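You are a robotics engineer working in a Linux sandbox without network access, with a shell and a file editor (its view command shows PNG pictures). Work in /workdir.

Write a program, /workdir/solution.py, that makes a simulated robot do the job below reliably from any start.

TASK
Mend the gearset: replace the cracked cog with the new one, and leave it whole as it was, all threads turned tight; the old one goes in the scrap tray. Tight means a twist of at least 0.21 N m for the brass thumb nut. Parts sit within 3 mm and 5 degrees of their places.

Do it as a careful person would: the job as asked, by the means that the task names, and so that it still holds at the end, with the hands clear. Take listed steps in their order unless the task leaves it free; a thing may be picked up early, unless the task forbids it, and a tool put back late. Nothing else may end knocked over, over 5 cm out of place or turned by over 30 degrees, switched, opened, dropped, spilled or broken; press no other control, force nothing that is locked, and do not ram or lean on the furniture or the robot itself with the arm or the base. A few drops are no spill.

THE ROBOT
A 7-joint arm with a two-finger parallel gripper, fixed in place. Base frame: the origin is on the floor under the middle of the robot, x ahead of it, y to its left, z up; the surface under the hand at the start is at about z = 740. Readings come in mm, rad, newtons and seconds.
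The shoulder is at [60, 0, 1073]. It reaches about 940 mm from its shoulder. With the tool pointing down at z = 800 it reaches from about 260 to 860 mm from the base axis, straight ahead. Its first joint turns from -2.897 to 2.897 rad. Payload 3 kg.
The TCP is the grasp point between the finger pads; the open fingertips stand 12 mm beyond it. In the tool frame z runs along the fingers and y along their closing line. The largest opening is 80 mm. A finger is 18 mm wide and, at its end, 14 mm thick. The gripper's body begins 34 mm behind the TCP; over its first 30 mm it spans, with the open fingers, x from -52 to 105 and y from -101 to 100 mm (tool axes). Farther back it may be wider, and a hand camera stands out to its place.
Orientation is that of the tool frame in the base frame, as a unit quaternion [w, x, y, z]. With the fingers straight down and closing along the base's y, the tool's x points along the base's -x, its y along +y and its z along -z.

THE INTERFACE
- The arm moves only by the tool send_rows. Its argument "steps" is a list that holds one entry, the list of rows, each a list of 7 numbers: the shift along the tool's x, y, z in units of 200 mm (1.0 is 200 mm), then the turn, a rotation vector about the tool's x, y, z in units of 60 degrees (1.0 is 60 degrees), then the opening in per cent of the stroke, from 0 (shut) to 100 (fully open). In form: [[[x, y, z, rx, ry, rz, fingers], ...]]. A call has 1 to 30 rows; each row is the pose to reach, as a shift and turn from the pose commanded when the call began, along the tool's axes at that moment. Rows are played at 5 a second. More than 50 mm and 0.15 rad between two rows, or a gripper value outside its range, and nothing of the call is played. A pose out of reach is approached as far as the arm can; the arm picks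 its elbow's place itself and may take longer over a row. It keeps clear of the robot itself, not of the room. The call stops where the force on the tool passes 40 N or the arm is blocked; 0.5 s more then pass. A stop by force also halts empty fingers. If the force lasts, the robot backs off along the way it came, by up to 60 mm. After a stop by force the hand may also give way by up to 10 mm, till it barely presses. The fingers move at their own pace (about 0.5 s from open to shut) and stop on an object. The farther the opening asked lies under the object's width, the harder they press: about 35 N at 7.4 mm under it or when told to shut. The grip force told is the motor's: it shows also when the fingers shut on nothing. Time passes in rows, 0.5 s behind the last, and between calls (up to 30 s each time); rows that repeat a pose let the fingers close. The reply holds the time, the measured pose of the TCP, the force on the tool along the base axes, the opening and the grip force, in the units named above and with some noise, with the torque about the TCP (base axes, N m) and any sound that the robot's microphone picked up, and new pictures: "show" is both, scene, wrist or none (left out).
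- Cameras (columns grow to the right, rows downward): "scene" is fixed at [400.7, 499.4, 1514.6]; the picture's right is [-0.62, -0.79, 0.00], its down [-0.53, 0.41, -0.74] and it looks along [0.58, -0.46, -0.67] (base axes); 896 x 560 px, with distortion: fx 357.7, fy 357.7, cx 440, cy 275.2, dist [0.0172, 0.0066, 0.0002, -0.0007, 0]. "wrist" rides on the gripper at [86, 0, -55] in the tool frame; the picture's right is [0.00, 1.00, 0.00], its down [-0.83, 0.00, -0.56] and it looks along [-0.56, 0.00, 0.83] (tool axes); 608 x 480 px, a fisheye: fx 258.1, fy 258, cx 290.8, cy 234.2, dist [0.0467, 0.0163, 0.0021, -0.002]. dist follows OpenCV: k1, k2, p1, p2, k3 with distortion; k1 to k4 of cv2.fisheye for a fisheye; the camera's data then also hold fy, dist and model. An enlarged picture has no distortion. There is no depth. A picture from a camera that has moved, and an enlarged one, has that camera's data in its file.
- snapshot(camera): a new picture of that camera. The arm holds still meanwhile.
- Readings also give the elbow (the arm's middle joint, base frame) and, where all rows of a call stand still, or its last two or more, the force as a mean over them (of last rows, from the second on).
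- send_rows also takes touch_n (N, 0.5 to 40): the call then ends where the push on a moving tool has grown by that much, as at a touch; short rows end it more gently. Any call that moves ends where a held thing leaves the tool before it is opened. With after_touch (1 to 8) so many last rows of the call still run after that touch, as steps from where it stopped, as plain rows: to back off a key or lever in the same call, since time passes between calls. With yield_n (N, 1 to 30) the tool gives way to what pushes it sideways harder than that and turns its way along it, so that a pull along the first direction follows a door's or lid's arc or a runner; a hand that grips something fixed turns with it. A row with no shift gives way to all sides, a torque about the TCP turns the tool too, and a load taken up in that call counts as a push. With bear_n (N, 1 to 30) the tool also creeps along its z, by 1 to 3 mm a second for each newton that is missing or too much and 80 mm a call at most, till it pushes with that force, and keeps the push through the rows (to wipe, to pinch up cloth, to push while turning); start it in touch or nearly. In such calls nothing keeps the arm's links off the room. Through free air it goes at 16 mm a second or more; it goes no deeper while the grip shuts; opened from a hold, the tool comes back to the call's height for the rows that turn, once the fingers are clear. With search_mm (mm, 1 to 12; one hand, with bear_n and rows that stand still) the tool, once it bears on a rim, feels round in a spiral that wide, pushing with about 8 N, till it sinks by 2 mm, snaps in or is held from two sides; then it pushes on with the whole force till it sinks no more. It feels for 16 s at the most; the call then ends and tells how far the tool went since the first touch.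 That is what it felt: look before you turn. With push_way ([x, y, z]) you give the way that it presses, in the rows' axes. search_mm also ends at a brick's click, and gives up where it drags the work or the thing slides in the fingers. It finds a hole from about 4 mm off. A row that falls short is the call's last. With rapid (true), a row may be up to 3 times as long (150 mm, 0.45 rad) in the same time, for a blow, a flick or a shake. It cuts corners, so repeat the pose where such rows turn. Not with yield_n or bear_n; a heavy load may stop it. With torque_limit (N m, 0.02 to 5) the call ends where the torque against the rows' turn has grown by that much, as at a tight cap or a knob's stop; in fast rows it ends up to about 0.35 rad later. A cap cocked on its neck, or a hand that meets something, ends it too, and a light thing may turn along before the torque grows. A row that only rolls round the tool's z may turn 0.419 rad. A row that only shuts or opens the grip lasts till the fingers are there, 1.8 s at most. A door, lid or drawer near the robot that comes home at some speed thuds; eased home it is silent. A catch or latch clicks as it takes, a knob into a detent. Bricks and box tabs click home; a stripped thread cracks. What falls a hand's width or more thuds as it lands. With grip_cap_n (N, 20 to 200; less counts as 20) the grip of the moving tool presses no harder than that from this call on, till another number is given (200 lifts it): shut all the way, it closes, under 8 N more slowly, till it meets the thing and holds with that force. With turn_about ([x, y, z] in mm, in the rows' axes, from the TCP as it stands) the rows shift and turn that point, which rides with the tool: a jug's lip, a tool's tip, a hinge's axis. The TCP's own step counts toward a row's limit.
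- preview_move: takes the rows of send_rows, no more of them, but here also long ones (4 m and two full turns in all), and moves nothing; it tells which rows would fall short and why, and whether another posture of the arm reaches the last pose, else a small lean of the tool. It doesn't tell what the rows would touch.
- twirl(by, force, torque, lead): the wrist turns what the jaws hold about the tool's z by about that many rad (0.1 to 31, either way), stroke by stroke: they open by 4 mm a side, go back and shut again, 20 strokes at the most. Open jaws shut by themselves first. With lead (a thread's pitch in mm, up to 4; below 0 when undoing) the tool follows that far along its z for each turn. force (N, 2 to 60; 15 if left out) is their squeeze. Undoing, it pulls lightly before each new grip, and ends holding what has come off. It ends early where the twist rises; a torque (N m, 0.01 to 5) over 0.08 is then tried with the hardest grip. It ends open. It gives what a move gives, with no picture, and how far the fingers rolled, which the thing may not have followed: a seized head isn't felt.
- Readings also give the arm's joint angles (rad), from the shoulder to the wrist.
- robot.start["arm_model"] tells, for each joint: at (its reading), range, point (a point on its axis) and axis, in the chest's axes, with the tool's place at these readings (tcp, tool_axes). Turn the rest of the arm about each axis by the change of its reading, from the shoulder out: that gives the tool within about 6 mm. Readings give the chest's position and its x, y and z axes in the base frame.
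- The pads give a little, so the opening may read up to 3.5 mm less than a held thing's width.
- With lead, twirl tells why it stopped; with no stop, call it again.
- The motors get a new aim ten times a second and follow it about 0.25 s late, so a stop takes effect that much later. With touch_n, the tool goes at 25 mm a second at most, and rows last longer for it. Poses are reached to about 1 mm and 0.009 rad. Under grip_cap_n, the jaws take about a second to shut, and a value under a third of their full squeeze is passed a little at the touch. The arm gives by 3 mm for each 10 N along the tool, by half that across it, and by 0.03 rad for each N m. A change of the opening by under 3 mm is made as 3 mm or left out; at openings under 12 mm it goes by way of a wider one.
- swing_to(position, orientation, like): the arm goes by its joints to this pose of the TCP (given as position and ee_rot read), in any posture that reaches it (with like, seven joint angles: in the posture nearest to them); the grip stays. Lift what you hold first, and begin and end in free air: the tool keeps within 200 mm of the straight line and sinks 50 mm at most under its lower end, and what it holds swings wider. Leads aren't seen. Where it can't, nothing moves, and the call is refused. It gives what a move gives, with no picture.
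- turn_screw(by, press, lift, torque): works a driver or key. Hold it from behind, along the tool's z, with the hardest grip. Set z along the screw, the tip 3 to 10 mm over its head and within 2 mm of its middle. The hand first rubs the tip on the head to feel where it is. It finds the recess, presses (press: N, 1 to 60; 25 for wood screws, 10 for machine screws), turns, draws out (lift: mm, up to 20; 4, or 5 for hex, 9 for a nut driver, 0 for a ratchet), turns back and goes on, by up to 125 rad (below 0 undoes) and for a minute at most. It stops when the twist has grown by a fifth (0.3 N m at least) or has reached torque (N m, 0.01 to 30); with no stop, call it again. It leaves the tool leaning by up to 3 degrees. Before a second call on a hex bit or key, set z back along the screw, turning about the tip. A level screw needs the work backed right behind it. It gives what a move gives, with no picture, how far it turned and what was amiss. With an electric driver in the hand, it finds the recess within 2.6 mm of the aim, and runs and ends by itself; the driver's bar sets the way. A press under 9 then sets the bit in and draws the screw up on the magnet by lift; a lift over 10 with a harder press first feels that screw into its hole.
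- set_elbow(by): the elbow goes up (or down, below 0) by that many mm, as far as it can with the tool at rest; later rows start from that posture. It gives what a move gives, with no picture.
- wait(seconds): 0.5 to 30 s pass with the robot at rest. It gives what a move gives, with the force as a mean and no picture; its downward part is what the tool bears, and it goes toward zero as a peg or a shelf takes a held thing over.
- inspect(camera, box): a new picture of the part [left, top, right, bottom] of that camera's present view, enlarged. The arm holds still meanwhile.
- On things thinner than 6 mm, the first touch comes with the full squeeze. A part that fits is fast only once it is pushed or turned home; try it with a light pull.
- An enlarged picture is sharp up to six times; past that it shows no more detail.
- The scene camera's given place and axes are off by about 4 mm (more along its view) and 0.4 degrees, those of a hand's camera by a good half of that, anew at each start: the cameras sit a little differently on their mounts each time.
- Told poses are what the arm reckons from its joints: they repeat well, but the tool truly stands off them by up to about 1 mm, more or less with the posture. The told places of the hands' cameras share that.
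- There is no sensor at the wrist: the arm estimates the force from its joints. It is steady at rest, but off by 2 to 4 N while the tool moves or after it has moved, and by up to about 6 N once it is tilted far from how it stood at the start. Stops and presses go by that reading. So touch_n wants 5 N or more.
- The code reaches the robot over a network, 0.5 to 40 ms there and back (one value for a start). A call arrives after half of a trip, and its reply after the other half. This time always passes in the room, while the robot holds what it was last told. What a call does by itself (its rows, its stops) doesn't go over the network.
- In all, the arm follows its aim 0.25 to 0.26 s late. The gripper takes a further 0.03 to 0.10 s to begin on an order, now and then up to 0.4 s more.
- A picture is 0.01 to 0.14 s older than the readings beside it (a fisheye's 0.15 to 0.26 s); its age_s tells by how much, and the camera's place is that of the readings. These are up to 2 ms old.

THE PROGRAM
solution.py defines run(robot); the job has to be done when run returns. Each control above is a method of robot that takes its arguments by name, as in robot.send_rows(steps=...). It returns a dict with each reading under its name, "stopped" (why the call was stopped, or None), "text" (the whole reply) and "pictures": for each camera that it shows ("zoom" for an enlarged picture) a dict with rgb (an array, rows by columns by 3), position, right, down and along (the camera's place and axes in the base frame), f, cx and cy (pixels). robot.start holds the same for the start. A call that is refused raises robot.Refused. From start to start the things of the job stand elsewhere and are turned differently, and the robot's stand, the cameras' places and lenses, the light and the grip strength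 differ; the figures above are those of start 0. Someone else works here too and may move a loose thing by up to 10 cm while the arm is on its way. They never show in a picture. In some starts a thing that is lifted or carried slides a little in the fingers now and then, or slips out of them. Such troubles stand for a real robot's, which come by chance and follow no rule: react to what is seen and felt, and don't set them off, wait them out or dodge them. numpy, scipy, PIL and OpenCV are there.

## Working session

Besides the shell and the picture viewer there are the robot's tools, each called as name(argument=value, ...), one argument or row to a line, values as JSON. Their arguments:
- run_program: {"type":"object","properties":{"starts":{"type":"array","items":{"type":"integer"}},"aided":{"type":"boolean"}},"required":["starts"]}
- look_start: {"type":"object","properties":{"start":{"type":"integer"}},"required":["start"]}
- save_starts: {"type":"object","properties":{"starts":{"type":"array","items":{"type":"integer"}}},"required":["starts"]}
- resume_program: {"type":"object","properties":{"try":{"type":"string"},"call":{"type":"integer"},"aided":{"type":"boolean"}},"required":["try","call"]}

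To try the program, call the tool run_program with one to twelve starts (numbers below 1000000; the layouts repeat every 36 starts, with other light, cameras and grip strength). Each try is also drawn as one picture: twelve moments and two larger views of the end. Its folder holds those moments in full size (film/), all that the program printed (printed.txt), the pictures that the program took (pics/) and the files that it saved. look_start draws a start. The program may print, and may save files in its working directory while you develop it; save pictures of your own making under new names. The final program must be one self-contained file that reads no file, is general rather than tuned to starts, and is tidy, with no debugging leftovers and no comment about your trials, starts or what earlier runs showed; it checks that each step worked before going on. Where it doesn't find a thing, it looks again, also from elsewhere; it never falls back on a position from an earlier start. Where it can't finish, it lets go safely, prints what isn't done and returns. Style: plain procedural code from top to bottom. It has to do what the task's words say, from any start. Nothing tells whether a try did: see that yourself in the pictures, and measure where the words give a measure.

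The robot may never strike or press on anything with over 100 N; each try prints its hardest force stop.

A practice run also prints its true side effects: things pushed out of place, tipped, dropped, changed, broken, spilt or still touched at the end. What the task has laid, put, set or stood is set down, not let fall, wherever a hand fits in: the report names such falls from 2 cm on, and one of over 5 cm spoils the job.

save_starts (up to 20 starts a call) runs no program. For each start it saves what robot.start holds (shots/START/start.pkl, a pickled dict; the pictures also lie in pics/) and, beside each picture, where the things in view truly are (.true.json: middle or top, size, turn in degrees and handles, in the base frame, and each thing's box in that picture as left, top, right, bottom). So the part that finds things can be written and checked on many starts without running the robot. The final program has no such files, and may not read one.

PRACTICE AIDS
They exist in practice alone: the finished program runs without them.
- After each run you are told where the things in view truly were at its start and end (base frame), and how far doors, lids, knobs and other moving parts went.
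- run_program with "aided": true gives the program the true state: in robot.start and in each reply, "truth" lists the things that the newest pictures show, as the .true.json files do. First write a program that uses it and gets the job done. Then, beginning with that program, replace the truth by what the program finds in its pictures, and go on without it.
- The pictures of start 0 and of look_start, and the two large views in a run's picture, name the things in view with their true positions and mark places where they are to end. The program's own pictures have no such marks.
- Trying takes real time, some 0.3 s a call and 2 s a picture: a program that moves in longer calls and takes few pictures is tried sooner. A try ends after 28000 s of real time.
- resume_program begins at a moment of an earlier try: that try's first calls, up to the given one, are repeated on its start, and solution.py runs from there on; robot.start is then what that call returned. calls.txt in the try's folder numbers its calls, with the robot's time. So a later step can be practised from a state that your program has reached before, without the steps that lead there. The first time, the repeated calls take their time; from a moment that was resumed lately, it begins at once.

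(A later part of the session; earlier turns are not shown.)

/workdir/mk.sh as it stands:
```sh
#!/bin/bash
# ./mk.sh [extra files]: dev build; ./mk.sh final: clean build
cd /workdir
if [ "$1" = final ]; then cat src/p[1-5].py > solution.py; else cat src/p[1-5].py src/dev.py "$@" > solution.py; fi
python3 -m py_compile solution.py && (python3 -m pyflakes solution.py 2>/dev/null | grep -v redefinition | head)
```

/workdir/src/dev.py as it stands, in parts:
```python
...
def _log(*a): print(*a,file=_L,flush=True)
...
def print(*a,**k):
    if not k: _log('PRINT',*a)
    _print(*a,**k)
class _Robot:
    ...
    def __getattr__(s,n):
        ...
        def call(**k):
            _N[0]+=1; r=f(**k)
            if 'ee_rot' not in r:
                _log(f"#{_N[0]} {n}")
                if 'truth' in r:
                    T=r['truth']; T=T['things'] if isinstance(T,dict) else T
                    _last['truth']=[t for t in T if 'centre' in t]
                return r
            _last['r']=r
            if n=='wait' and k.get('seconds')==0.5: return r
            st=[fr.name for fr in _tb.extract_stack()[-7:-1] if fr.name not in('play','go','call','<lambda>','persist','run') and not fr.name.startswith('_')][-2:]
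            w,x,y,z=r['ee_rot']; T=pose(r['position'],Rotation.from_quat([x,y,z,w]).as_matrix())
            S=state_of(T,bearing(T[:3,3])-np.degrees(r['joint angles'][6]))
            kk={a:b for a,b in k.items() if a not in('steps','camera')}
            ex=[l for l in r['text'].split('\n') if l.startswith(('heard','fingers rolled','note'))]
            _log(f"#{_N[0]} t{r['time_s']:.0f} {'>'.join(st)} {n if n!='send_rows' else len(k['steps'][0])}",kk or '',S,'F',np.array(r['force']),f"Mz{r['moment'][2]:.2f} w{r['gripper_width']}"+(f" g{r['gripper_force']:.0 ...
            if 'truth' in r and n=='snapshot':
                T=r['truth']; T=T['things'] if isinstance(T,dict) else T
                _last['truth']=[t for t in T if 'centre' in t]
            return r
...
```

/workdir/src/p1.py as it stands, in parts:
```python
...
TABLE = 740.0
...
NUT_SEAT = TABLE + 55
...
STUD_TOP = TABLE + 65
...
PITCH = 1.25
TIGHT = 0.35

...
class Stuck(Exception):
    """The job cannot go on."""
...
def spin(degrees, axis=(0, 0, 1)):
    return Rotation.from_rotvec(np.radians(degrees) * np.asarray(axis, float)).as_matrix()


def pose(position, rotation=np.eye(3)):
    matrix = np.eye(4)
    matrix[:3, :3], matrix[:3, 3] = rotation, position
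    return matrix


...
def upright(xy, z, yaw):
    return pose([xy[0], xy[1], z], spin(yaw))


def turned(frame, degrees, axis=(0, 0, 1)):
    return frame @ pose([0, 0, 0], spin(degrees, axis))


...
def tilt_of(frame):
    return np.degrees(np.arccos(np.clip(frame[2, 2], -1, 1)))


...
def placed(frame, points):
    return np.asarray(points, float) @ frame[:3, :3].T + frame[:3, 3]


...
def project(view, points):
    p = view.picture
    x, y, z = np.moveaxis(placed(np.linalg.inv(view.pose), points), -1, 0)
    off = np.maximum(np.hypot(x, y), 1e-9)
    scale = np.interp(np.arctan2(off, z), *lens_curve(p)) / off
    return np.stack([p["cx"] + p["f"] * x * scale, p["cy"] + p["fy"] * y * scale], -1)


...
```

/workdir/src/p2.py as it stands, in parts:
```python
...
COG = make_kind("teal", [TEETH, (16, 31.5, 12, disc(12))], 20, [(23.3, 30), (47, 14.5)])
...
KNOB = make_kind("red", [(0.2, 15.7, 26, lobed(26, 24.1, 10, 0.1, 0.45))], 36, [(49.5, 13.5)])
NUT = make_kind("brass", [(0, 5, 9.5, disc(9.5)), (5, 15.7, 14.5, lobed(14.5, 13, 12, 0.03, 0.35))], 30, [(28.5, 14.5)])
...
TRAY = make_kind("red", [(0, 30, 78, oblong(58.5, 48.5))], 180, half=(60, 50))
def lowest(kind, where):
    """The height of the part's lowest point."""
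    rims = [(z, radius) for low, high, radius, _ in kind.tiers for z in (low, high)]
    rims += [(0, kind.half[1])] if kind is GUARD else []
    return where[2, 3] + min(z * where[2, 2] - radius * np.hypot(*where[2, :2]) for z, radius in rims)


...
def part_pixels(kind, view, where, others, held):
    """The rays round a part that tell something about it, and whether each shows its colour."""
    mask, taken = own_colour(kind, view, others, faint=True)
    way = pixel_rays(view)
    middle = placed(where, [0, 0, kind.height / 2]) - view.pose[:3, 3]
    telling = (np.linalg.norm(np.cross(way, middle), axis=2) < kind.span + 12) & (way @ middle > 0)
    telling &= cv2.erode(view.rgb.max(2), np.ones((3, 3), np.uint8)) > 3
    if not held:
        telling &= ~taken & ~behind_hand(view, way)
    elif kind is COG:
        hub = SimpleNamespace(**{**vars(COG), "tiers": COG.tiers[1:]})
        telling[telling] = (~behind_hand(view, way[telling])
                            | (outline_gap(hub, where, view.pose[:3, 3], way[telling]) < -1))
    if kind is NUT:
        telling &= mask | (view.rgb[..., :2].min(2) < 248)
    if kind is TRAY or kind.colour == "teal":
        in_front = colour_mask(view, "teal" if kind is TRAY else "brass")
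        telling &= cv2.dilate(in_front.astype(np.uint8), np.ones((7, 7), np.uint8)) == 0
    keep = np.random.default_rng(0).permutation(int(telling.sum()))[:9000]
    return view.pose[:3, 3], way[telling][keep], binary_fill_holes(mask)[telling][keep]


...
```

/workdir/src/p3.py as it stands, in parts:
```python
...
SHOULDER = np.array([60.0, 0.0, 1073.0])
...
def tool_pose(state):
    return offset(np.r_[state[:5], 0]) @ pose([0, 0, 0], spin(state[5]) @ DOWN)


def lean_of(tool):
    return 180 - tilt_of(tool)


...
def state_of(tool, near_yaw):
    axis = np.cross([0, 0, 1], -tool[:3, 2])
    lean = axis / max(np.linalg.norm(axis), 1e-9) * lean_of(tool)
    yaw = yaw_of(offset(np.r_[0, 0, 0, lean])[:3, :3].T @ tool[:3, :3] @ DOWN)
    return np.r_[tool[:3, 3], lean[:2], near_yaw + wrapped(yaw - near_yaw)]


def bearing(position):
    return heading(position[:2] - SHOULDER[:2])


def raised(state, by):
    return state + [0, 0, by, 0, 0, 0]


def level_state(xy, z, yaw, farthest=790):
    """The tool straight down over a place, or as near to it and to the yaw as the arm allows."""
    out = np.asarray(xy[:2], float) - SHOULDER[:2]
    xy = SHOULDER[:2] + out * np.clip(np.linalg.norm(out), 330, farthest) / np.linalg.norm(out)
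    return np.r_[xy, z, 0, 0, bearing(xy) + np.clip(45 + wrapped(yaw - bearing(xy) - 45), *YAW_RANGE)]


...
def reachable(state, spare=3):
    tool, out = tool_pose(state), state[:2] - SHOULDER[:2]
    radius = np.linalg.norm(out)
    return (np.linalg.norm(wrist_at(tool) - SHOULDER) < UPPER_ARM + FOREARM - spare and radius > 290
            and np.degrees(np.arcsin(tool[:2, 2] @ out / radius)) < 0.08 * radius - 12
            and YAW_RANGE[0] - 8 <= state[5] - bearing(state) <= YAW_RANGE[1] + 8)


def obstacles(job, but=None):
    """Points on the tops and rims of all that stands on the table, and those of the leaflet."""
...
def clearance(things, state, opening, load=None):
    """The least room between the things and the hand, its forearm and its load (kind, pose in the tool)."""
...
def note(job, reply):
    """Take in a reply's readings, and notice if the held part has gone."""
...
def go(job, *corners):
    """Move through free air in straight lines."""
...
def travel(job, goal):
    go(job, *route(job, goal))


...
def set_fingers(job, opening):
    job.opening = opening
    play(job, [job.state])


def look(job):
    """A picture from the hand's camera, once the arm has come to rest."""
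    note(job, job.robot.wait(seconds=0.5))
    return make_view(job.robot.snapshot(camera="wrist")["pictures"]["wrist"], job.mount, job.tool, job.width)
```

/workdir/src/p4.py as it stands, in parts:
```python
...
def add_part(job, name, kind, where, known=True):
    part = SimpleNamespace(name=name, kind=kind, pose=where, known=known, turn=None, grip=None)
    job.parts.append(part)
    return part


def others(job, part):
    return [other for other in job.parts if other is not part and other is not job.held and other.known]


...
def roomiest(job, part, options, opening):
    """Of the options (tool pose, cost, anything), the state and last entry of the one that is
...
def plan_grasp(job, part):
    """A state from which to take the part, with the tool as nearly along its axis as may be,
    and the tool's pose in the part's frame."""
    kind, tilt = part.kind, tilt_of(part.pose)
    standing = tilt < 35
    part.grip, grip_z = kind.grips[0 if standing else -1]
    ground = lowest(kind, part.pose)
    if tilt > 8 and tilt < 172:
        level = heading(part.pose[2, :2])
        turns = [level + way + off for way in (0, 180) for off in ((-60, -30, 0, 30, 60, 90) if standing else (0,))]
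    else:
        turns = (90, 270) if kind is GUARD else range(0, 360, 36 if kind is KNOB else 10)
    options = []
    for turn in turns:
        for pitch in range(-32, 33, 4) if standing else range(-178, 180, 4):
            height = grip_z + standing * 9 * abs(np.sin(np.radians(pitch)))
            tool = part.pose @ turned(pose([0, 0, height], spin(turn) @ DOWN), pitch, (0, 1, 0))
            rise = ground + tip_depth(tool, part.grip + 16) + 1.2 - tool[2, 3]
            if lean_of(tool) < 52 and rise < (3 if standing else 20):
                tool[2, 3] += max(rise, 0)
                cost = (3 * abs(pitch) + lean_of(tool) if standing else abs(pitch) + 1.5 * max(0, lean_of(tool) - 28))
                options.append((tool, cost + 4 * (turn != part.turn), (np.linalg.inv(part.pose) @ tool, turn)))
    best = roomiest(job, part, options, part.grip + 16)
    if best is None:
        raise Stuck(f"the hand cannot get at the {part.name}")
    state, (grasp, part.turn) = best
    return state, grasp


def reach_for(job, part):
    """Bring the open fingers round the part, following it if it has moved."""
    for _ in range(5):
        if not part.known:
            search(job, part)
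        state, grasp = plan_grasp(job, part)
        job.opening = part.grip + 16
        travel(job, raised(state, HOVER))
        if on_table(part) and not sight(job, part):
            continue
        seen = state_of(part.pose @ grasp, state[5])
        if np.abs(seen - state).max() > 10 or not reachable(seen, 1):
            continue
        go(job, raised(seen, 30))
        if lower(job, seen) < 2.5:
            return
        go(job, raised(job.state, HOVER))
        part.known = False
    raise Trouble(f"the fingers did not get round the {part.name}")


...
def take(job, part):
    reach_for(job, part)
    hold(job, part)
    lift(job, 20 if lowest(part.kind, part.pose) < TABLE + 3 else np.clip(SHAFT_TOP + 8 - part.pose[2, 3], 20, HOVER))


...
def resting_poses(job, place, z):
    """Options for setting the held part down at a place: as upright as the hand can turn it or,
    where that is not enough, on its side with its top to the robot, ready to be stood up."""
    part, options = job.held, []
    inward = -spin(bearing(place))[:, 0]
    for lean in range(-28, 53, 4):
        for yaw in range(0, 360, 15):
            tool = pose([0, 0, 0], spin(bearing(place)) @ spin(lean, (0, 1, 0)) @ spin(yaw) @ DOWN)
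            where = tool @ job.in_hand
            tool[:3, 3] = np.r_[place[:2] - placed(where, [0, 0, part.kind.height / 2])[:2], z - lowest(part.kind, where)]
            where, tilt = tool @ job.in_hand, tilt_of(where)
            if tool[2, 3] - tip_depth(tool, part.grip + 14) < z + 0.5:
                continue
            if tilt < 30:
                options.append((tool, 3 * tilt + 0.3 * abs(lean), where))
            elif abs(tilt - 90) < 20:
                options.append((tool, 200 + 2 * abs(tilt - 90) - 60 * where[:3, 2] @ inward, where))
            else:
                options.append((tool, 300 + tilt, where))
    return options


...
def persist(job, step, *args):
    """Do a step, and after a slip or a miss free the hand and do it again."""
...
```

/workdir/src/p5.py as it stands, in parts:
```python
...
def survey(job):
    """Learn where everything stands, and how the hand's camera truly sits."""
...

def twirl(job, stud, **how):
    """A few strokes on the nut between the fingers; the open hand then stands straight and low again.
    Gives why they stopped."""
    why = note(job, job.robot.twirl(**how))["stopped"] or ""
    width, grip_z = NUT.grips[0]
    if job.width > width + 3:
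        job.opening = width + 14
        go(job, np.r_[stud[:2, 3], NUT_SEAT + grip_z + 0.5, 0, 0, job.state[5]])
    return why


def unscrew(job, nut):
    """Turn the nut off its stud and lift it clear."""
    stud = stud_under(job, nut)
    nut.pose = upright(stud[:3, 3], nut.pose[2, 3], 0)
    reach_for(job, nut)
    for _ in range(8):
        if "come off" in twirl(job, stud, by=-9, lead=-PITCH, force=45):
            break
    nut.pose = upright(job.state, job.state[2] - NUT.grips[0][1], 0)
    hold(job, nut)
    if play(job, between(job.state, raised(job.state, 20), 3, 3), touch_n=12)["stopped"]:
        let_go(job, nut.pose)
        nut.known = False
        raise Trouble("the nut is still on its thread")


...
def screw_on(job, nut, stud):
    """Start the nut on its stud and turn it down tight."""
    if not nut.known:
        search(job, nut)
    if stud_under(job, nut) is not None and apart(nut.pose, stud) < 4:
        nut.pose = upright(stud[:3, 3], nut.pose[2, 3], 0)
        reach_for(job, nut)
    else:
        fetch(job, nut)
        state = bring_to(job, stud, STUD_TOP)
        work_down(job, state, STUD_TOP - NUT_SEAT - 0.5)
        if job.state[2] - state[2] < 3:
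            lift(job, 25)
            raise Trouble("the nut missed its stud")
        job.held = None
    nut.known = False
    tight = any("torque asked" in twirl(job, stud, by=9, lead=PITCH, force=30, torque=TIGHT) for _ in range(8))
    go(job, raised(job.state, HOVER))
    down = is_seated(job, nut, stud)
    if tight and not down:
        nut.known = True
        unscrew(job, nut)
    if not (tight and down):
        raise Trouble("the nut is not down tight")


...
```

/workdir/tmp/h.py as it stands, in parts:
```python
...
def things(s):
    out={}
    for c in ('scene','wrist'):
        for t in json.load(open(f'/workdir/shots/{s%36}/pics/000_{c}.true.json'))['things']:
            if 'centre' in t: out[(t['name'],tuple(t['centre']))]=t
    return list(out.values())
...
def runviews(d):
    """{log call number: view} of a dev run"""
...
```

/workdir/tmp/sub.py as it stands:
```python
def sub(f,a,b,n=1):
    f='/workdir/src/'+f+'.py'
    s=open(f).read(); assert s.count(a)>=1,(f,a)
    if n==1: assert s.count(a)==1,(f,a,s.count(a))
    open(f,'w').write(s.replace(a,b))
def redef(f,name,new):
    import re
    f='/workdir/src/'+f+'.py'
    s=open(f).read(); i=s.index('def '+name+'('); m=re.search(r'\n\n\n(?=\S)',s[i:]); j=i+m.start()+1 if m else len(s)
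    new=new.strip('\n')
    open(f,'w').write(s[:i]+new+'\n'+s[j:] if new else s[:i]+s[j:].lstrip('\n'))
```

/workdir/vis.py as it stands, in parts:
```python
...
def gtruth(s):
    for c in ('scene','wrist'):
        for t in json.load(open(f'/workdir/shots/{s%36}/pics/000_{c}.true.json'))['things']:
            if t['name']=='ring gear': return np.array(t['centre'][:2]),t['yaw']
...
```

View /workdir/tmp/o.png

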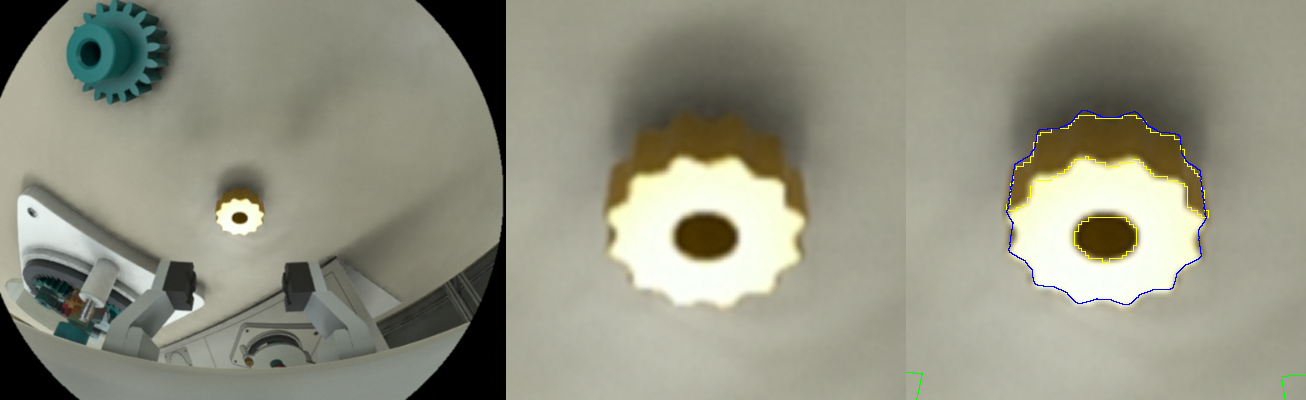

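```bash
cd /workdir; cat > tmp/a.py <<'E'
exec(open('/workdir/tmp/h.py').read())
V,idx=runviews('018_start8')
v=V(80); w=upright((735.7,139.9),TABLE,-50.4)
c=project(v,placed(w,[0,0,15.7])).round().astype(int)
print(v.rgb[c[1]-30:c[1]+26:3,c[0]+14])
E
python3 tmp/a.py; cat tmp/t5.py
```

```text
[[ 76  69  50]
 [ 90  73  33]
 [ 93  73  29]
 [ 97  75  28]
 [122 102  44]
 [247 243 204]
 [250 255 223]
 [251 255 230]
 [251 254 233]
 [251 255 237]
 [250 254 236]
 [250 255 239]
 [251 255 240]
 [250 255 239]
 [251 255 240]
 [250 255 237]
 [195 195 172]
 [170 168 150]
 [170 168 152]]
exec(open('/workdir/tmp/h.py').read())
def cases(d):
    L=open(f'/workdir/runs/{d}/log.txt').read().split('\n'); n=None; seen=set()
    for l in L:
        if l.startswith('#') and l.split()[1]=='snapshot': n=int(l.split()[0][1:])
        m=re.match(r'    fit (\w+) x1 \[([^\]]*)\].*yaw(\S+) a=(\S+) \S+ err\[([^\]]*)\] dyaw(\S+) tilt0',l)
        if m and n not in seen:
            p=np.array(m.group(2).split(),float); e=np.array(m.group(5).split(),float)
            if p[2]==740 and np.abs(e).max()<15: seen.add(n); yield n,m.group(1),p-e*[1,1,0],float(m.group(3)),e,float(m.group(4))
for d in sys.argv[1:]:
    V,idx=runviews(d); print(d)
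    for n,k,t,yaw,e,a0 in list(cases(d))[:16]:
        if k in('TRAY',): continue
        v=V(n); K=globals()[k]
        p,a=fit_part(K,[v],upright(t+[1,-1,0],740,yaw),[20,20,0,0,0,0 if K is GUARD else 180])
        R=v.tool[:3,:3]
        print(' ',n,k,'old',(e*[1,1,0]@R)[:2],a0,'new',((p[:3,3]-t)@R)[:2],round(a,2))
```

```bash
cd /workdir; cat > tmp/a.py <<'E'
exec(open('/workdir/tmp/sub.py').read())
sub('p2','''        telling &= mask | (view.rgb[..., :2].min(2) < 248)
''','''        glare = (view.rgb[..., :2] > 0.95 * view.rgb[..., :2].max((0, 1))).all(2)
        telling &= mask | (cv2.dilate(glare.astype(np.uint8), np.ones((3, 3), np.uint8)) == 0)
''')
redef('p5','twirl','''
def twirl(job, stud, **how):
    """Strokes on the nut between the fingers; the open hand then stands straight and level with
    the nut again. Gives why they stopped."""
    height = job.state[2]
    reply = note(job, job.robot.twirl(force=30, lead=np.sign(how["by"]) * PITCH, **how))
    width, grip_z = NUT.grips[0]
    if job.width > width + 3:
        height -= reply["fingers rolled"] * PITCH / (2 * np.pi)
        job.opening = width + 14
        go(job, np.r_[stud[:2, 3], np.clip(height, NUT_SEAT + grip_z, STUD_TOP + grip_z - 2), 0, 0, job.state[5]])
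    return reply["stopped"] or ""
''')
sub('p5','''    for _ in range(8):
        if "come off" in twirl(job, stud, by=-9, lead=-PITCH, force=45):
''','''    for _ in range(5):
        if "come off" in twirl(job, stud, by=-31) or job.width < NUT.grips[0][0] - 4:
''')
sub('p5','''twirl(job, stud, by=9, lead=PITCH, force=30, torque=TIGHT) for _ in range(8))''','''twirl(job, stud, by=31, torque=torque) for torque in TIGHT)''')
sub('p1','TIGHT = 0.35','TIGHT = (0.35, 0.35, 0.35, 0.35, 0.32, 0.3)')
sub('dev',"            _last['r']=r\n","            _last['r']=r\n            if n=='twirl' and 'keys' not in _last: _last['keys']=1; _log('KEYS',list(r))\n")
E
python3 tmp/a.py; grep -n "fingers rolled" -r runs/018_start8/calls.txt | head -3; head -5 runs/018_start8/calls.txt | cut -c1-200; python3 tmp/t5.py 018_start8 015_start9 2>&1 | grep -v GUARD; grep -rn "KEYS\|rolled" runs/00*/printed.txt | head -5 | cut -c1-400
```

```text
1 1.2 s send_rows
2 4.5 s send_rows
3 5.5 s wait
4 5.6 s snapshot
5 6.6 s send_rows
018_start8
  80 NUT old [0.7  0.06] 0.71 new [0.24 0.1 ] 0.91
  123 NUT old [0.55 0.59] 0.96 new [0.46 0.55] 0.98
015_start9
  33 KNOB old [-1.24  0.5 ] 0.99 new [-1.23  0.48] 0.99
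  50 NUT old [ 0.69 -0.4 ] 0.97 new [ 0.64 -0.45] 0.97
  67 NUT old [ 0.78 -0.6 ] 0.97 new [ 0.71 -0.61] 0.97
  97 COG old [-0.17 -0.36] 0.86 new [ 0.23 -0.15] 0.88
  125 NUT old [ 1.2 -0.5] 0.98 new [ 1.17 -0.57] 0.98
  144 NUT old [0.1  0.01] 0.86 new [-0.14  0.01] 0.97
  165 KNOB old [-0.48  0.18] 0.99 new [-0.47  0.2 ] 0.99
  184 KNOB old [-0.77  0.88] 0.99 new [-0.81  0.82] 0.99
runs/004_start0/printed.txt:35:twirl      t=87.3 p=[634.8  -9.2 811.6] yaw=147.8 z=[-0.49 -0.46] F=[ 0.7 -0.2  1.2] M=[ 0.09  0.1  -0.03] w=44.9 gf=0.1 stop=None mean force: [0.69, -0.2, 1.19] | fingers rolled: -12.008 | strokes: 5
runs/004_start0/printed.txt:36:{'stopped': None, 'time_s': 87.3, 'position': [634.8, -9.2, 811.6], 'ee_rot': [0.005, 0.961, -0.277, -0.003], 'force': [0.7, -0.2, 1.2], 'mean force': [0.69, -0.2, 1.19], 'moment': [0.09, 0.1, -0.03], 'gripper_width': 44.9, 'gripper_force': 0.1, 'joint angles': [-0.506, 0.569, 0.475, 2.093, -0.473, 0.593, -2.272], 'elbow': [281.1, -79.0, 1299.9], 'chest position': [-
runs/004_start0/printed.txt:38:twirl      t=148.7 p=[635.4  -9.9 814.3] yaw=115.5 z=[-0.85 -0.28] F=[ 0.2 -2.8 -0.2] M=[ 0.19  0.07 -0.1 ] w=44.9 gf=0.2 stop=None mean force: [0.23, -2.86, -0.17] | fingers rolled: -12.008 | strokes: 5
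runs/004_start0/printed.txt:39:{'stopped': None, 'time_s': 148.7, 'position': [635.4, -9.9, 814.3], 'ee_rot': [0.006, 0.846, -0.534, -0.005], 'force': [0.2, -2.8, -0.2], 'mean force': [0.23, -2.86, -0.17], 'moment': [0.19, 0.07, -0.1], 'gripper_width': 44.9, 'gripper_force': 0.2, 'joint angles': [-0.417, 0.543, 0.389, 2.094, -0.374, 0.586, -1.777], 'elbow': [282.0, -64.1, 1303.8], 'chest position'
runs/004_start0/printed.txt:41:twirl      t=212.9 p=[635.5  -9.4 816.2] yaw=83.4 z=[-0.51 -0.46] F=[-0.1 -0.2  0.3] M=[-0.04 -0.02 -0.18] w=44.9 gf=0.0 stop=None mean force: [-0.07, -0.18, 0.28] | fingers rolled: -12.008 | strokes: 6
```

```bash
cd /workdir; sed -n 36p runs/004_start0/printed.txt | cut -c380-900; grep -h "stop=" runs/00*/printed.txt runs/01[01]*/printed.txt | grep twirl | grep -v "stop=None" | cut -c1-330 | tail -12
```

```text
 1073.0], 'chest axes': [[1.0, 0.0, 0.0], [0.0, 1.0, 0.0], [0.0, 0.0, 1.0]], 'fingers rolled': -12.008, 'strokes': 5}
twirl      t=221.6 p=[635.7  -8.8 821. ] yaw=-136.6 z=[-0.58 -0.72] F=[ 0.8  0.1 -1.6] M=[-0.13  0.07 -0.06] w=29.0 gf=26.7 stop=it has come off its thread and is still held fingers rolled: -2.443 | strokes: 2
twirl      t=238.1 p=[602.6 -26.  982.5] yaw=-106.6 z=[-0.51 -0.66] F=[ 0.  -0.7 -1.7] M=[-0.02  0.1   0.06] w=0.0 gf=0.0 stop=the jaws are shut, and hold nothing fingers rolled: 0.0 | strokes: 0
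twirl      t=240.2 p=[602.6 -26.  982.5] yaw=-106.6 z=[-0.51 -0.66] F=[-0.1 -0.8 -1.6] M=[-0.02  0.11  0.06] w=0.0 gf=0.0 stop=the jaws are shut, and hold nothing fingers rolled: 0.0 | strokes: 0
twirl      t=242.3 p=[602.6 -26.  982.4] yaw=-106.6 z=[-0.51 -0.66] F=[ 0.  -0.8 -1.6] M=[-0.01  0.1   0.04] w=0.0 gf=0.1 stop=the jaws are shut, and hold nothing fingers rolled: 0.0 | strokes: 0
twirl      t=244.3 p=[602.6 -26.  982.5] yaw=-106.6 z=[-0.51 -0.66] F=[-0.1 -0.8 -1.6] M=[-0.01  0.09  0.05] w=0.0 gf=0.1 stop=the jaws are shut, and hold nothing fingers rolled: 0.0 | strokes: 0
twirl      t=308.7 p=[635.1 198.4 811. ] yaw=-119.1 z=[ 0.43 -0.28] F=[ 0.7 -0.2  1.1] M=[ 0.09  0.02 -0.03] w=44.9 gf=0.0 stop= fingers rolled: -16.755 | strokes: 6
twirl      t=381.2 p=[635.5 198.8 814.1] yaw=-118.5 z=[0.18 0.37] F=[-0.3 -0.5 -0.3] M=[-0.09 -0.17 -0.09] w=44.9 gf=0.0 stop= fingers rolled: -15.708 | strokes: 6
twirl      t=439.8 p=[634.5 198.1 821. ] yaw=-118.6 z=[0.3  0.18] F=[-0.3 -0.5 -0.1] M=[ 0.11 -0.12 -0.05] w=29.0 gf=27.0 stop=it has come off its thread and is still held fingers rolled: -12.566 | strokes: 5
twirl      t=693.7 p=[635.   -9.8 814.1] yaw=-140.4 z=[0.28 0.22] F=[ 1.2 -1.3 -0.2] M=[-0.12  0.16 -0.05] w=44.1 gf=0.0 stop= fingers rolled: 18.151 | strokes: 7
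twirl      t=753.8 p=[635.3  -9.3 811.7] yaw=-140.8 z=[ 0.76 -0.09] F=[ 0.5 -1.4  0.4] M=[ 0.2  -0.01  0.03] w=44.1 gf=0.1 stop= fingers rolled: 15.708 | strokes: 6
twirl      t=787.2 p=[635.   -9.8 810.6] yaw=30.3 z=[0.77 0.21] F=[-0.3 -0.1 -0.2] M=[ 0.    0.07 -0.09] w=44.1 gf=0.1 stop=the twist at the wrist rose to the torque asked for fingers rolled: 4.084 | strokes: 4
```

```bash
cd /workdir; sed -i 's/reply\["fingers rolled"\]/reply.get("fingers rolled", 0)/' src/p5.py
sed -i "/if n=='twirl' and 'keys'/d" src/dev.py
cat > tmp/x2.py <<'E'
def _truth(job,name):
    v=look(job)
    return [(t['centre'],t['yaw'],t['tilt']) for t in _last['truth'] if name in t['name'] and 'gear' not in t['name'] and t['centre'][2]<766]
def _drop(job,part,pitch,h,seed):
    rs=np.random.default_rng(seed)
    take(job,part)
    out=np.linalg.norm(job.spots[:,:2]-SHOULDER[:2],axis=1)
    room=job.room.copy()
    for o in others(job,part): room=np.minimum(room,np.linalg.norm(job.spots[:,:2]-o.pose[:2,3],axis=1)-(80 if o.kind is TRAY else 25))
    spot=job.spots[np.argmax(np.minimum(room,130)-0.3*np.abs(out-540))]
    for _ in range(50):
        yaw=bearing(spot)+rs.uniform(-70,70)
        lv=level_state(spot,TABLE+h,yaw)
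        st=state_of(turned(tool_pose(lv),pitch,(0,1,0)),yaw)
        if reachable(st,15) and clearance(obstacles(job),st,80)>8: break
    else: raise Stuck('no drop pose')
    travel(job,raised(lv,40))
    go(job,st); job.held=None; set_fingers(job,80); part.known=False
    job.robot.wait(seconds=2); go(job,raised(job.state,60)); go(job,np.r_[job.state[:3],0,0,job.state[5]])
    _log('DROPPED',part.name,pitch,h,_truth(job,'nut' if part.kind is NUT else 'cog'))
    n=_N[0]
    persist(job,stand_on_table,part)
    _log('RIGHTED',_N[0]-n,part.pose[:3,3],_truth(job,'nut' if part.kind is NUT else 'cog'))
def _run(robot):
    job = SimpleNamespace(robot=robot, mount=np.eye(4), opening=80, held=None, parts=[], leaflet=None)
    note(job, robot.start); survey(job)
    persist(job,take_off,job.nuts[0])
    sd=int(abs(job.gearset[0,3]*7))
    for k,(part,p,h) in enumerate(((job.nuts[0],55,60),(job.new_cog,58,90),(job.nuts[0],60,100))):
        try: _drop(job,part,p,h,sd+k)
        except (Stuck,Trouble) as e: _log('FAILED',e); break
E
./mk.sh tmp/x2.py
```

```text
(no output)
```

run_program(
  starts=[0,8],
  aided=true,
)

```text
start 0: the program ran to its end; ended at 2304 s after 970 calls; force stops 0; side effects: none; picture: runs/019_start0/film.png
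truly, at the start (base frame, mm): ring gear middle [635.0, 95.0, 762.0], turned -90.0 degrees; sun gear middle [635.0, 95.0, 792.0], turned -90.0 degrees; cog middle [440.0, 137.0, 756.0], turned -131.0 degrees; cog middle [657.0, 57.0, 770.0], turned -60.0 degrees; cog middle [657.0, 133.0, 770.0], turned 60.0 degrees; clear guard middle [635.0, 95.0, 801.0], turned -90.0 degrees; brass thumb nut middle [635.0, 199.0, 803.0], turned -90.0 degrees; brass thumb nut middle [635.0, -9.0, 803.0], turned -90.0 degrees; red hand knob middle [635.0, 95.0, 823.0], turned -90.0 degrees; cracked cog middle [591.0, 95.0, 770.0], turned 180.0 degrees; scrap tray top [641.0, -261.0, 744.0], turned -73.0 degrees; scrap tray middle [641.0, -261.0, 755.0], turned -73.0 degrees; leaflet middle [858.0, 73.0, 873.0], turned -91.0 degrees
truly, at the end (base frame, mm): ring gear middle [635.0, 95.0, 762.0], turned -90.0 degrees; sun gear middle [635.0, 95.0, 792.0], turned -90.0 degrees; cog middle [440.0, 137.0, 756.0], turned -131.0 degrees; cog middle [657.0, 133.0, 770.0], turned 60.0 degrees; clear guard middle [635.0, 95.0, 801.0], turned -90.0 degrees; brass thumb nut middle [370.0, 503.0, 748.0], turned -52.0 degrees; brass thumb nut middle [635.0, -9.0, 803.0], turned -90.0 degrees; red hand knob middle [635.0, 95.0, 823.0], turned -90.0 degrees; cracked cog middle [591.0, 95.0, 770.0], turned 180.0 degrees; scrap tray top [641.0, -261.0, 744.0], turned -73.0 degrees
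Again: the nut left the fingers.
Again: the nut does not stand on the table.
Again: the nut left the fingers.
Again: the nut left the fingers.
Again: the nut does not stand on the table.
Again: the nut does not stand on the table.
Again: the nut does not stand on the table.
calls 970 sim 2303.8

start 8: the program ran to its end; ended at 439 s after 139 calls; force stops 0; side effects: none; picture: runs/019_start8/film.png
truly, at the start (base frame, mm): ring gear middle [608.0, 332.0, 762.0], turned 135.0 degrees; sun gear middle [608.0, 332.0, 792.0], turned 135.0 degrees; cog middle [831.0, 192.0, 756.0], turned -45.0 degrees; cog middle [566.0, 344.0, 770.0], turned 165.0 degrees; cog middle [620.0, 290.0, 770.0], turned -75.0 degrees; clear guard middle [608.0, 332.0, 801.0], turned 135.0 degrees; brass thumb nut middle [682.0, 259.0, 803.0], turned 135.0 degrees; brass thumb nut middle [535.0, 406.0, 803.0], turned 135.0 degrees; red hand knob middle [608.0, 332.0, 823.0], turned 135.0 degrees; cracked cog middle [639.0, 363.0, 770.0], turned 45.0 degrees; scrap tray top [288.0, 429.0, 744.0], turned 98.0 degrees; leaflet middle [455.0, 134.0, 873.0], turned 137.0 degrees
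truly, at the end (base frame, mm): ring gear middle [608.0, 332.0, 762.0], turned 135.0 degrees; sun gear middle [608.0, 332.0, 792.0], turned 135.0 degrees; cog middle [395.0, 579.0, 756.0], turned -60.0 degrees; cog middle [566.0, 344.0, 770.0], turned 165.0 degrees; cog middle [620.0, 290.0, 770.0], turned -75.0 degrees; clear guard middle [608.0, 332.0, 801.0], turned 135.0 degrees; brass thumb nut middle [679.0, -147.0, 748.0], turned -2.0 degrees; brass thumb nut middle [535.0, 406.0, 803.0], turned 135.0 degrees; red hand knob middle [608.0, 332.0, 823.0], turned 135.0 degrees; cracked cog middle [639.0, 363.0, 770.0], turned 45.0 degrees; scrap tray top [288.0, 429.0, 744.0], turned 98.0 degrees; leaflet middle [455.0, 134.0, 873.0], turned 137.0 degrees
Again: the nut left the fingers.
calls 139 sim 438.9
```

```bash
cd /workdir; grep -n "DROPPED\|RIGHTED\|FAILED\|PRINT" runs/019_start*/log.txt | cut -c1-220; cat > tmp/lg.sh <<'E'
#!/bin/bash
# lg.sh run from to : compact log (runs of fit lines collapsed to the last 3)
sed -n "$2,$3p" /workdir/runs/$1/log.txt | grep -v "snapshot$" | sed 's/F \[[^]]*\] Mz[-0-9.]*//; s/  */ /g' | awk '/^ fit/{b[n++]=$0;next}{for(i=(n>3?n-3:0);i<n;i++)print b[i];n=0;print}END{for(i=(n>3?n-3:0);i<n;i++)print b[i]}' | cut -c1-${4:-170}
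E
chmod +x tmp/lg.sh
```

```text
runs/019_start0/log.txt:61:DROPPED nut 55 60 [([376.0, 382.0, 748.0], -21.0, 180)]
runs/019_start0/log.txt:83:PRINT Again: the nut left the fingers.
runs/019_start0/log.txt:267:PRINT Again: the nut does not stand on the table.
runs/019_start0/log.txt:291:PRINT Again: the nut left the fingers.
runs/019_start0/log.txt:392:PRINT Again: the nut left the fingers.
runs/019_start0/log.txt:628:PRINT Again: the nut does not stand on the table.
runs/019_start0/log.txt:811:PRINT Again: the nut does not stand on the table.
runs/019_start0/log.txt:994:PRINT Again: the nut does not stand on the table.
runs/019_start0/log.txt:997:FAILED a step went wrong too often
runs/019_start8/log.txt:39:PRINT Again: the nut left the fingers.
runs/019_start8/log.txt:72:DROPPED nut 55 60 [([720.0, -115.0, 748.0], -89.0, 0)]
runs/019_start8/log.txt:91:RIGHTED 16 [ 720.6 -114.8  740. ] [([720.0, -115.0, 748.0], -89.0, 0)]
runs/019_start8/log.txt:110:DROPPED new cog 58 90 [([395.0, 579.0, 756.0], -60.0, 0)]
runs/019_start8/log.txt:128:RIGHTED 16 [395.6 578.7 740. ] [([395.0, 579.0, 756.0], -60.0, 0)]
runs/019_start8/log.txt:139:FAILED the nut left the fingers
```

```bash
cd /workdir; tmp/lg.sh 019_start0 56 200
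```

```text
#61 t302 <module>>set_fingers 1 [363.1 446.1 799.9 -54. -10.3 100.7] w80.0 
#62 t304 <module> wait {'seconds': 2} [363. 446.1 799.9 -53.8 -10.3 100.8] w80.0 
#63 t305 <module> 3 [363.3 446.1 859.8 -53.9 -10.2 100.8] w80.0 
#64 t308 <module> 9 [363.3 446.1 859.9 -0.1 0.4 101. ] w80.0 
DROPPED nut 55 60 [([376.0, 382.0, 748.0], -21.0, 180)]
#67 t310 views_round>travel 6 [365.9 434.5 909.8 0.1 -0.2 114.7] w80.0 
#70 t316 views_round>travel 21 [365.6 434.4 909.8 -0.2 -0.3 -5.2] w80.0 
 fit NUT x2 [376.8 382.5 736.6] tilt0/0 yaw165.2 a=0.92 0.7s err[ 0.8 0.5 -3.4] dyaw6.2 tilt180
#73 t320 views_round>travel 7 [346.6 387.9 816.5 -0.1 0.4 -9.6] w80.0 
#76 t326 views_round>travel 21 [387.5 353.5 816.7 0.2 0. 110.4] w80.0 
#79 t331 views_round>travel 21 [395.9 405.7 817.3 0.1 -0.3 230.4] w80.0 
 fit NUT x3 [376.6 381.8 755.3] tilt179/104 yaw-170.3 a=0.94 2.3s err[ 0.6 -0.1 -0.7] dyaw0.7 tilt180
 fit NUT x3 [376.5 382. 735. ] tilt1/-77 yaw159.2 a=0.95 2.2s err[ 0.5 -0.1 -5. ] dyaw0.2 tilt180
 fit NUT x3 [376.6 381.8 755.3] tilt179/105 yaw-170.3 a=0.94 2.1s err[ 0.6 -0.1 -0.7] dyaw0.7 tilt180
#82 t347 reach_for>travel 22 [380.1 385.6 817.4 -21.1 13. 87.1] w44.1 
#83 t348 reach_for>travel 6 [375.7 382. 804.5 -25.8 15.4 59.7] w44.1 
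#84 t349 take>reach_for 2 [376.8 382.4 786.3 -25.4 15.1 59.7] w44.1 
#85 t352 reach_for>lower 13 {'touch_n': 7} [376.8 381.8 756.1 -25. 15.4 59.8] w44.1 
#86 t354 hold>set_fingers 1 [376.7 381.9 755.9 -25. 15.4 59.9] w28.4 g35 
#87 t355 take>lift 4 [376.8 382.1 776.4 -25. 15.4 59.9] w0.0 g25 stopped in row 4: the held thing left the tool; the commanded pose is now the measured one
PRINT Again: the nut left the fingers.
#88 t356 back_off>set_fingers 1 [376.9 382.1 776.4 -25. 15.4 59.9] w11.9 
#89 t357 back_off 3 [376.8 382.2 846.2 -25. 15.4 59.9] w11.9 
#90 t360 views_round>travel 13 [376.7 382.3 910.5 -0.3 -0.2 110.2] w80.0 
#93 t366 views_round>travel 21 [376.8 382.1 909.9 0.3 -0. -9.6] w80.0 
 fit NUT x2 [377. 381.7 736.3] tilt0/0 yaw-170.3 a=0.91 0.6s err[ 1. -0.3 -3.7] dyaw-4.3 tilt180
#96 t369 views_round>travel 6 [346.9 386.2 816.3 -0.1 0.4 -9.5] w80.0 
#99 t375 views_round>travel 21 [387.1 353.8 816.5 0.1 -0.3 110. ] w80.0 
#102 t381 views_round>travel 21 [396.3 404.8 816.1 0.2 0.2 230.4] w80.0 
 fit NUT x3 [376.9 381.4 755.3] tilt179/-158 yaw164.6 a=0.94 2.3s err[ 0.9 -0.6 -0.7] dyaw0.6 tilt180
 fit NUT x3 [376.9 381.5 734.9] tilt1/-143 yaw-165.8 a=0.95 2.3s err[ 0.9 -0.6 -5.1] dyaw0.2 tilt180
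 fit NUT x3 [376.9 381.4 755.3] tilt179/-158 yaw164.6 a=0.94 2.3s err[ 0.9 -0.6 -0.7] dyaw0.6 tilt180
#105 t394 reach_for>travel 9 [376.4 381.4 805. 11.9 -26.8 204.7] w44.1 
#106 t395 take>reach_for 2 [376.9 381.1 785.2 12.1 -26.4 204.6] w44.1 
#107 t398 reach_for>lower 12 {'touch_n': 7} [376.8 381.7 755.9 12.5 -26.7 204.6] w44.1 
#108 t399 hold>set_fingers 1 [376.8 381.8 755.9 12.5 -26.7 204.6] w28.1 g35 
#109 t400 take>lift 4 [377.3 381.3 776.4 12.4 -26.6 204.6] w28.1 g35 
#110 t404 hover_over>travel 12 [398.9 404.2 796.2 -18.2 15.3 229.9] w28.1 g35 
#111 t404 park>set_down 2 [400.7 402.8 783.1 -18.3 15.3 229.9] w28.1 g35 
#112 t407 set_down>lower 13 {'touch_n': 6} [399.6 403.3 760.4 -18.3 15.3 229.8] w28.1 g34 stopped in row 11: the force on the tool changed by as much as was asked; the co
#113 t408 let_go>set_fingers 1 [399.7 403.4 760.4 -18.6 15.7 229.8] w42.0 
#114 t409 set_down>let_go 3 [399.5 403.2 810.8 -18.6 15.7 229.8] w42.0 
#115 t414 views_round>travel 22 [398.7 403.2 910.3 0.2 -0.3 110. ] w80.0 
#116 t415 views_round>travel 1 [399.7 402.3 909.3 -0.3 0. 110. ] w80.0 
#119 t421 views_round>travel 21 [399.3 403. 910.8 0.1 0.1 -10.1] w80.0 
 fit NUT x2 [392.4 394.7 736.7] tilt0/0 yaw174.9 a=0.89 0.7s err[ 0.4 -0.3 -3.3] dyaw-12.1 tilt180
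#122 t424 views_round>travel 6 [363.1 400.1 816.7 0.1 0.1 -10. ] w80.0 
#125 t430 views_round>travel 21 [402.5 366.4 816. -0.1 -0.3 109.5] w80.0 
#128 t436 views_round>travel 21 [411.7 417.7 816.6 0. -0.1 230.1] w80.0 
 fit NUT x3 [392.6 394.4 755.2] tilt179/111 yaw-172.9 a=0.94 2.2s err[ 0.5 -0.5 -0.8] dyaw0.1 tilt180
 fit NUT x3 [392.6 394.5 734.8] tilt1/-165 yaw-173.3 a=0.95 2.3s err[ 0.5 -0.5 -5.2] dyaw-0.3 tilt180
 fit NUT x3 [392.6 394.4 755.2] tilt179/110 yaw-172.9 a=0.94 2.4s err[ 0.5 -0.5 -0.8] dyaw0.1 tilt180
#131 t448 reach_for>travel 7 [392.2 394.9 806.4 19.7 -17.1 227.1] w44.1 
#132 t449 take>reach_for 2 [392.3 394.5 785.4 19.4 -17.4 226.6] w44.1 
#133 t452 reach_for>lower 12 {'touch_n': 7} [392.6 395.1 755.9 19.6 -17.2 227.1] w44.1 
#134 t453 hold>set_fingers 1 [393.1 394.6 755.7 19.7 -17.9 227.2] w28.1 g35 
#135 t454 take>lift 4 [392.9 394.2 775.8 19.9 -17.8 227.3] w28.1 g35 
#136 t457 hover_over>travel 11 [399.3 403.1 796.3 -18.3 15.6 229.6] w28.1 g35 
#137 t458 park>set_down 2 [400.3 403.6 782.8 -18.5 15.6 230.1] w28.1 g35 
#138 t461 set_down>lower 13 {'touch_n': 6} [400.3 403.3 760.1 -18.5 15.6 230.1] w28.1 g34 stopped in row 11: the force on the tool changed by as much as was asked; the co
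#139 t462 let_go>set_fingers 1 [400.3 403.3 760.1 -18.5 15.6 230.1] w42.0 
#140 t463 set_down>let_go 3 [399.7 403.7 810. -18.5 15.6 230.1] w42.0 
#141 t468 views_round>travel 22 [400. 402.7 910.6 0.1 -0.3 109.7] w80.0 
#142 t469 views_round>travel 1 [399.7 402.6 910.1 -0. 0.2 109.7] w80.0 
#145 t474 views_round>travel 21 [400.4 402.5 909.7 0.1 0.1 -9.9] w80.0 
 fit NUT x2 [388.3 389.6 736.6] tilt0/0 yaw176.9 a=0.90 0.6s err[ 0.3 0.6 -3.4] dyaw-8.1 tilt180
#148 t478 views_round>travel 7 [358.3 395.1 816.8 0.1 0.1 -10.3] w80.0 
#151 t484 views_round>travel 21 [399. 362. 816.5 -0.3 -0.2 110. ] w80.0 
#154 t490 views_round>travel 21 [407.8 412.5 816.6 0. -0.1 229.7] w80.0 
 fit NUT x3 [388.2 389.2 755.3] tilt179/63 yaw-175.2 a=0.93 2.3s err[ 0.3 0.4 -0.7] dyaw-0.2 tilt180
 fit NUT x3 [388.3 389.6 735. ] tilt1/-97 yaw-174.7 a=0.95 2.2s err[ 0.3 0.4 -5.1] dyaw0.3 tilt180
 fit NUT x3 [388.2 389.2 755.3] tilt179/62 yaw-175.2 a=0.93 2.3s err[ 0.3 0.4 -0.7] dyaw-0.2 tilt180
#157 t502 reach_for>travel 7 [388.6 389.3 805.2 19.3 -19.1 224.7] w44.1 
#158 t503 take>reach_for 2 [387.6 390.1 785.8 19.8 -19.2 224.7] w44.1 
#159 t506 reach_for>lower 13 {'touch_n': 7} [389. 389.2 756. 19.4 -18.8 224.7] w44.1 
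#160 t507 hold>set_fingers 1 [389. 389.2 755.9 19.4 -18.8 224.7] w28.1 g35 
#161 t508 take>lift 4 [388.2 389.1 775.3 19.4 -18.8 224.7] w28.1 g36 
#162 t511 hover_over>travel 11 [400.5 403.5 796.3 -18.1 15.4 230. ] w28.1 g35 
#163 t512 park>set_down 2 [399.4 403.5 783.4 -18.6 15.6 229.8] w28.1 g35 
#164 t515 set_down>lower 13 {'touch_n': 6} [400.2 403.2 760. -18.6 15.6 229.8] w28.1 g35 stopped in row 11: the force on the tool changed by as much as was asked; the com
#165 t516 let_go>set_fingers 1 [400.2 403.2 760. -18.6 15.6 229.8] w42.0 
#166 t517 set_down>let_go 3 [400.2 402.7 810.3 -18.5 15.3 229.9] w42.0 
#167 t522 views_round>travel 22 [399.5 402.7 910.3 0.1 0.1 109.8] w80.0 
#168 t523 views_round>travel 1 [399.5 402.7 910.2 0.1 0.1 110. ] w80.0 
#171 t528 views_round>travel 21 [400. 402.2 909.7 -0. -0.1 -10.4] w80.0 
 fit NUT x2 [388.5 388.6 737.2] tilt0/0 yaw177.4 a=0.90 0.7s err[ 0.5 0.6 -2.8] dyaw-7.6 tilt180
#174 t532 views_round>travel 7 [358.5 394.2 817.5 -0.1 -0.1 -9.9] w80.0 
#177 t538 views_round>travel 21 [398.8 360.1 816.7 0.1 -0.1 109.6] w80.0 
#180 t544 views_round>travel 21 [407.8 411.8 817.2 -0.1 0.2 229.8] w80.0 
 fit NUT x3 [388.5 388.3 755.4] tilt180/-39 yaw-174.3 a=0.93 2.2s err[ 0.6 0.2 -0.6] dyaw0.7 tilt180
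 fit NUT x3 [388.6 388. 735. ] tilt1/83 yaw-174.6 a=0.95 2.1s err[ 0.6 0.2 -5. ] dyaw0.4 tilt180
 fit NUT x3 [388.5 388.3 755.4] tilt179/-55 yaw-174.3 a=0.93 2.2s err[ 0.6 0.3 -0.6] dyaw0.7 tilt180
#183 t556 reach_for>travel 7 [388.5 388.2 805.9 18.3 -18.8 225.7] w44.1 
#184 t557 take>reach_for 2 [388.9 387.6 785.6 17.9 -18.2 226.1] w44.1 
#185 t560 reach_for>lower 12 {'touch_n': 7} [388.9 388.4 755.2 18.1 -18.6 225.8] w44.1 
#186 t561 hold>set_fingers 1 [388.9 388.5 755.2 18.1 -18.6 225.8] w28.1 g35 
#187 t562 take>lift 4 [388.5 388.7 775.8 18.1 -18.6 225.8] w28.1 g36 
#188 t565 hover_over>travel 11 [398.8 402.5 795.2 -18.3 15.6 229.7] w28.1 g35 
#189 t566 park>set_down 2 [399.9 403.4 783.1 -18.2 15.5 229.7] w28.1 g35 
#190 t569 set_down>lower 13 {'touch_n': 6} [399.7 402.9 761.3 -18.5 15.2 230.2] w27.8 g35 stopped in row 12: the force on the tool changed by as much as was asked; the co
#191 t570 let_go>set_fingers 1 [399.7 402.8 761.3 -18.5 15.2 230.2] w42.9 
#192 t571 set_down>let_go 3 [399.9 403.1 811.2 -18.4 15.3 230.3] w42.9 
#193 t576 views_round>travel 22 [399.9 402.4 909.7 0.2 -0.1 109.6] w80.0 
#194 t576 views_round>travel 1 [399.5 402.7 910.2 -0.2 0.3 110.2] w80.0 
#197 t582 views_round>travel 21 [399.6 402.7 910.1 0.1 -0.2 -10.3] w80.0 
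 fit NUT x2 [386.1 388.7 736.6] tilt0/0 yaw177.6 a=0.89 0.7s err[ 1.1 -0.3 -3.4] dyaw11.6 tilt180
#200 t586 views_round>travel 7 [355.9 394.6 816.1 0.1 -0.1 -10.2] w80.0 
#203 t592 views_round>travel 21 [396.6 361.2 817. -0.2 0.3 110. ] w80.0 
#206 t597 views_round>travel 21 [405. 411.4 816.6 0. -0.1 230.2] w80.0 
```

```bash
cd /workdir; cat > tmp/a.py <<'E'
exec(open('/workdir/tmp/sub.py').read())
sub('p4','''                cost = (3 * abs(pitch) + lean_of(tool) if standing else abs(pitch) + 1.5 * max(0, lean_of(tool) - 28))
''','''                tilt_left = max(0, pitch - 46, -pitch - 22)
                cost = 3 * abs(pitch) + lean_of(tool) if standing else 4 * tilt_left + 0.3 * lean_of(tool)
''')
sub('p4','''            elif abs(tilt - 90) < 20:
                options.append((tool, 200 + 2 * abs(tilt - 90) - 60 * where[:3, 2] @ inward, where))
            else:
                options.append((tool, 300 + tilt, where))
''','''            else:
                options.append((tool, 200 + 4 * abs(tilt - 90) - 20 * where[:3, 2] @ inward, where))
''')
sub('p4','''            if tilt < 30:''','''            if tilt < 33:''')
E
python3 tmp/a.py
cat > tmp/t6.py <<'E'
# offline righting plans
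exec(open('/workdir/tmp/h.py').read())
def mkjob(s):
    G=gtruth(s); 
    job=SimpleNamespace(gearset=upright(G[0],0,G[1]) if isinstance(G,tuple) else G,parts=[],held=None,leaflet=None,width=80,opening=80)
    return job
T=things(0); print([(t['name'],t['centre']) for t in T][:2])
job=SimpleNamespace(gearset=upright((635,95),0,-90),parts=[],held=None,leaflet=None,width=80,opening=80)
job.state=level_state((500,300),900,30)
rs=np.random.default_rng(0)
for kind,tilt in ((NUT,180),(NUT,90),(COG,90),(COG,127),(COG,180),(KNOB,90)):
    out=[]
    for r in (380,450,550,650,750,800):
      row=[]
      for hd in (0,90,180,270):
        xy=SHOULDER[:2]+r*spin(45)[:2,0]
        w=pose([*xy,0],spin(45+hd)@spin(tilt,(0,1,0))); w[2,3]+=TABLE-lowest(kind,w)
        job.parts=[]; job.held=None
        p=add_part(job,'p',kind,w)
        try: st,g=plan_grasp(job,p)
        except Stuck: row.append('---'); continue
        job.held=p; job.in_hand=np.linalg.inv(g); job.state=st
        b=roomiest(job,p,resting_poses(job,SHOULDER[:2]+550*spin(45)[:2,0],TABLE),p.grip+14)
        row.append(f"{lean_of(tool_pose(st)):.0f}>{tilt_of(b[1]):.0f}" if b else 'xxx')
      out.append(f"r{r}: "+' '.join(row))
    print([n for n in('NUT','COG','KNOB') if globals()[n] is kind][0],tilt,' | '.join(out))
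E
python3 tmp/t6.py
```

```text
[('ring gear', [635.0, 95.0, 762.0]), ('sun gear', [635.0, 95.0, 792.0])]
NUT 180 r380: 26>102 26>102 26>102 26>102 | r450: 26>102 26>102 26>102 26>102 | r550: 26>102 26>102 26>102 26>102 | r650: 26>102 26>102 26>102 26>102 | r750: 26>102 26>102 26>102 26>102 | r800: 26>102 26>102 26>102 26>102
NUT 90 r380: 28>10 28>10 16>22 28>10 | r450: 28>10 28>10 20>18 28>10 | r550: 28>10 28>10 28>10 28>10 | r650: 28>10 28>10 28>10 28>10 | r750: 8>30 28>10 28>10 28>10 | r800: 8>90 --- 28>10 ---
COG 90 r380: 32>6 32>6 16>22 32>6 | r450: 32>6 32>6 20>18 32>6 | r550: 32>6 32>6 28>10 32>6 | r650: 32>6 32>6 32>6 32>6 | r750: 8>30 32>6 32>6 32>6 | r800: 8>90 --- 32>6 ---
COG 127 r380: 29>90 29>90 17>90 29>90 | r450: 29>90 29>90 21>90 29>90 | r550: 29>90 29>90 29>90 29>90 | r650: 29>90 29>90 29>90 29>90 | r750: 9>90 29>90 29>90 29>90 | r800: 7>90 --- 29>90 ---
COG 180 r380: 26>102 26>102 26>102 26>102 | r450: 26>102 26>102 26>102 26>102 | r550: 26>102 26>102 26>102 26>102 | r650: 26>102 26>102 26>102 26>102 | r750: 26>102 26>102 26>102 26>102 | r800: 26>102 26>102 26>102 26>102
KNOB 90 r380: 32>6 32>6 16>22 32>6 | r450: 32>6 32>6 20>18 32>6 | r550: 32>6 32>6 28>10 32>6 | r650: 32>6 32>6 32>6 32>6 | r750: 8>30 32>6 32>6 32>6 | r800: 8>90 --- 32>6 ---
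```

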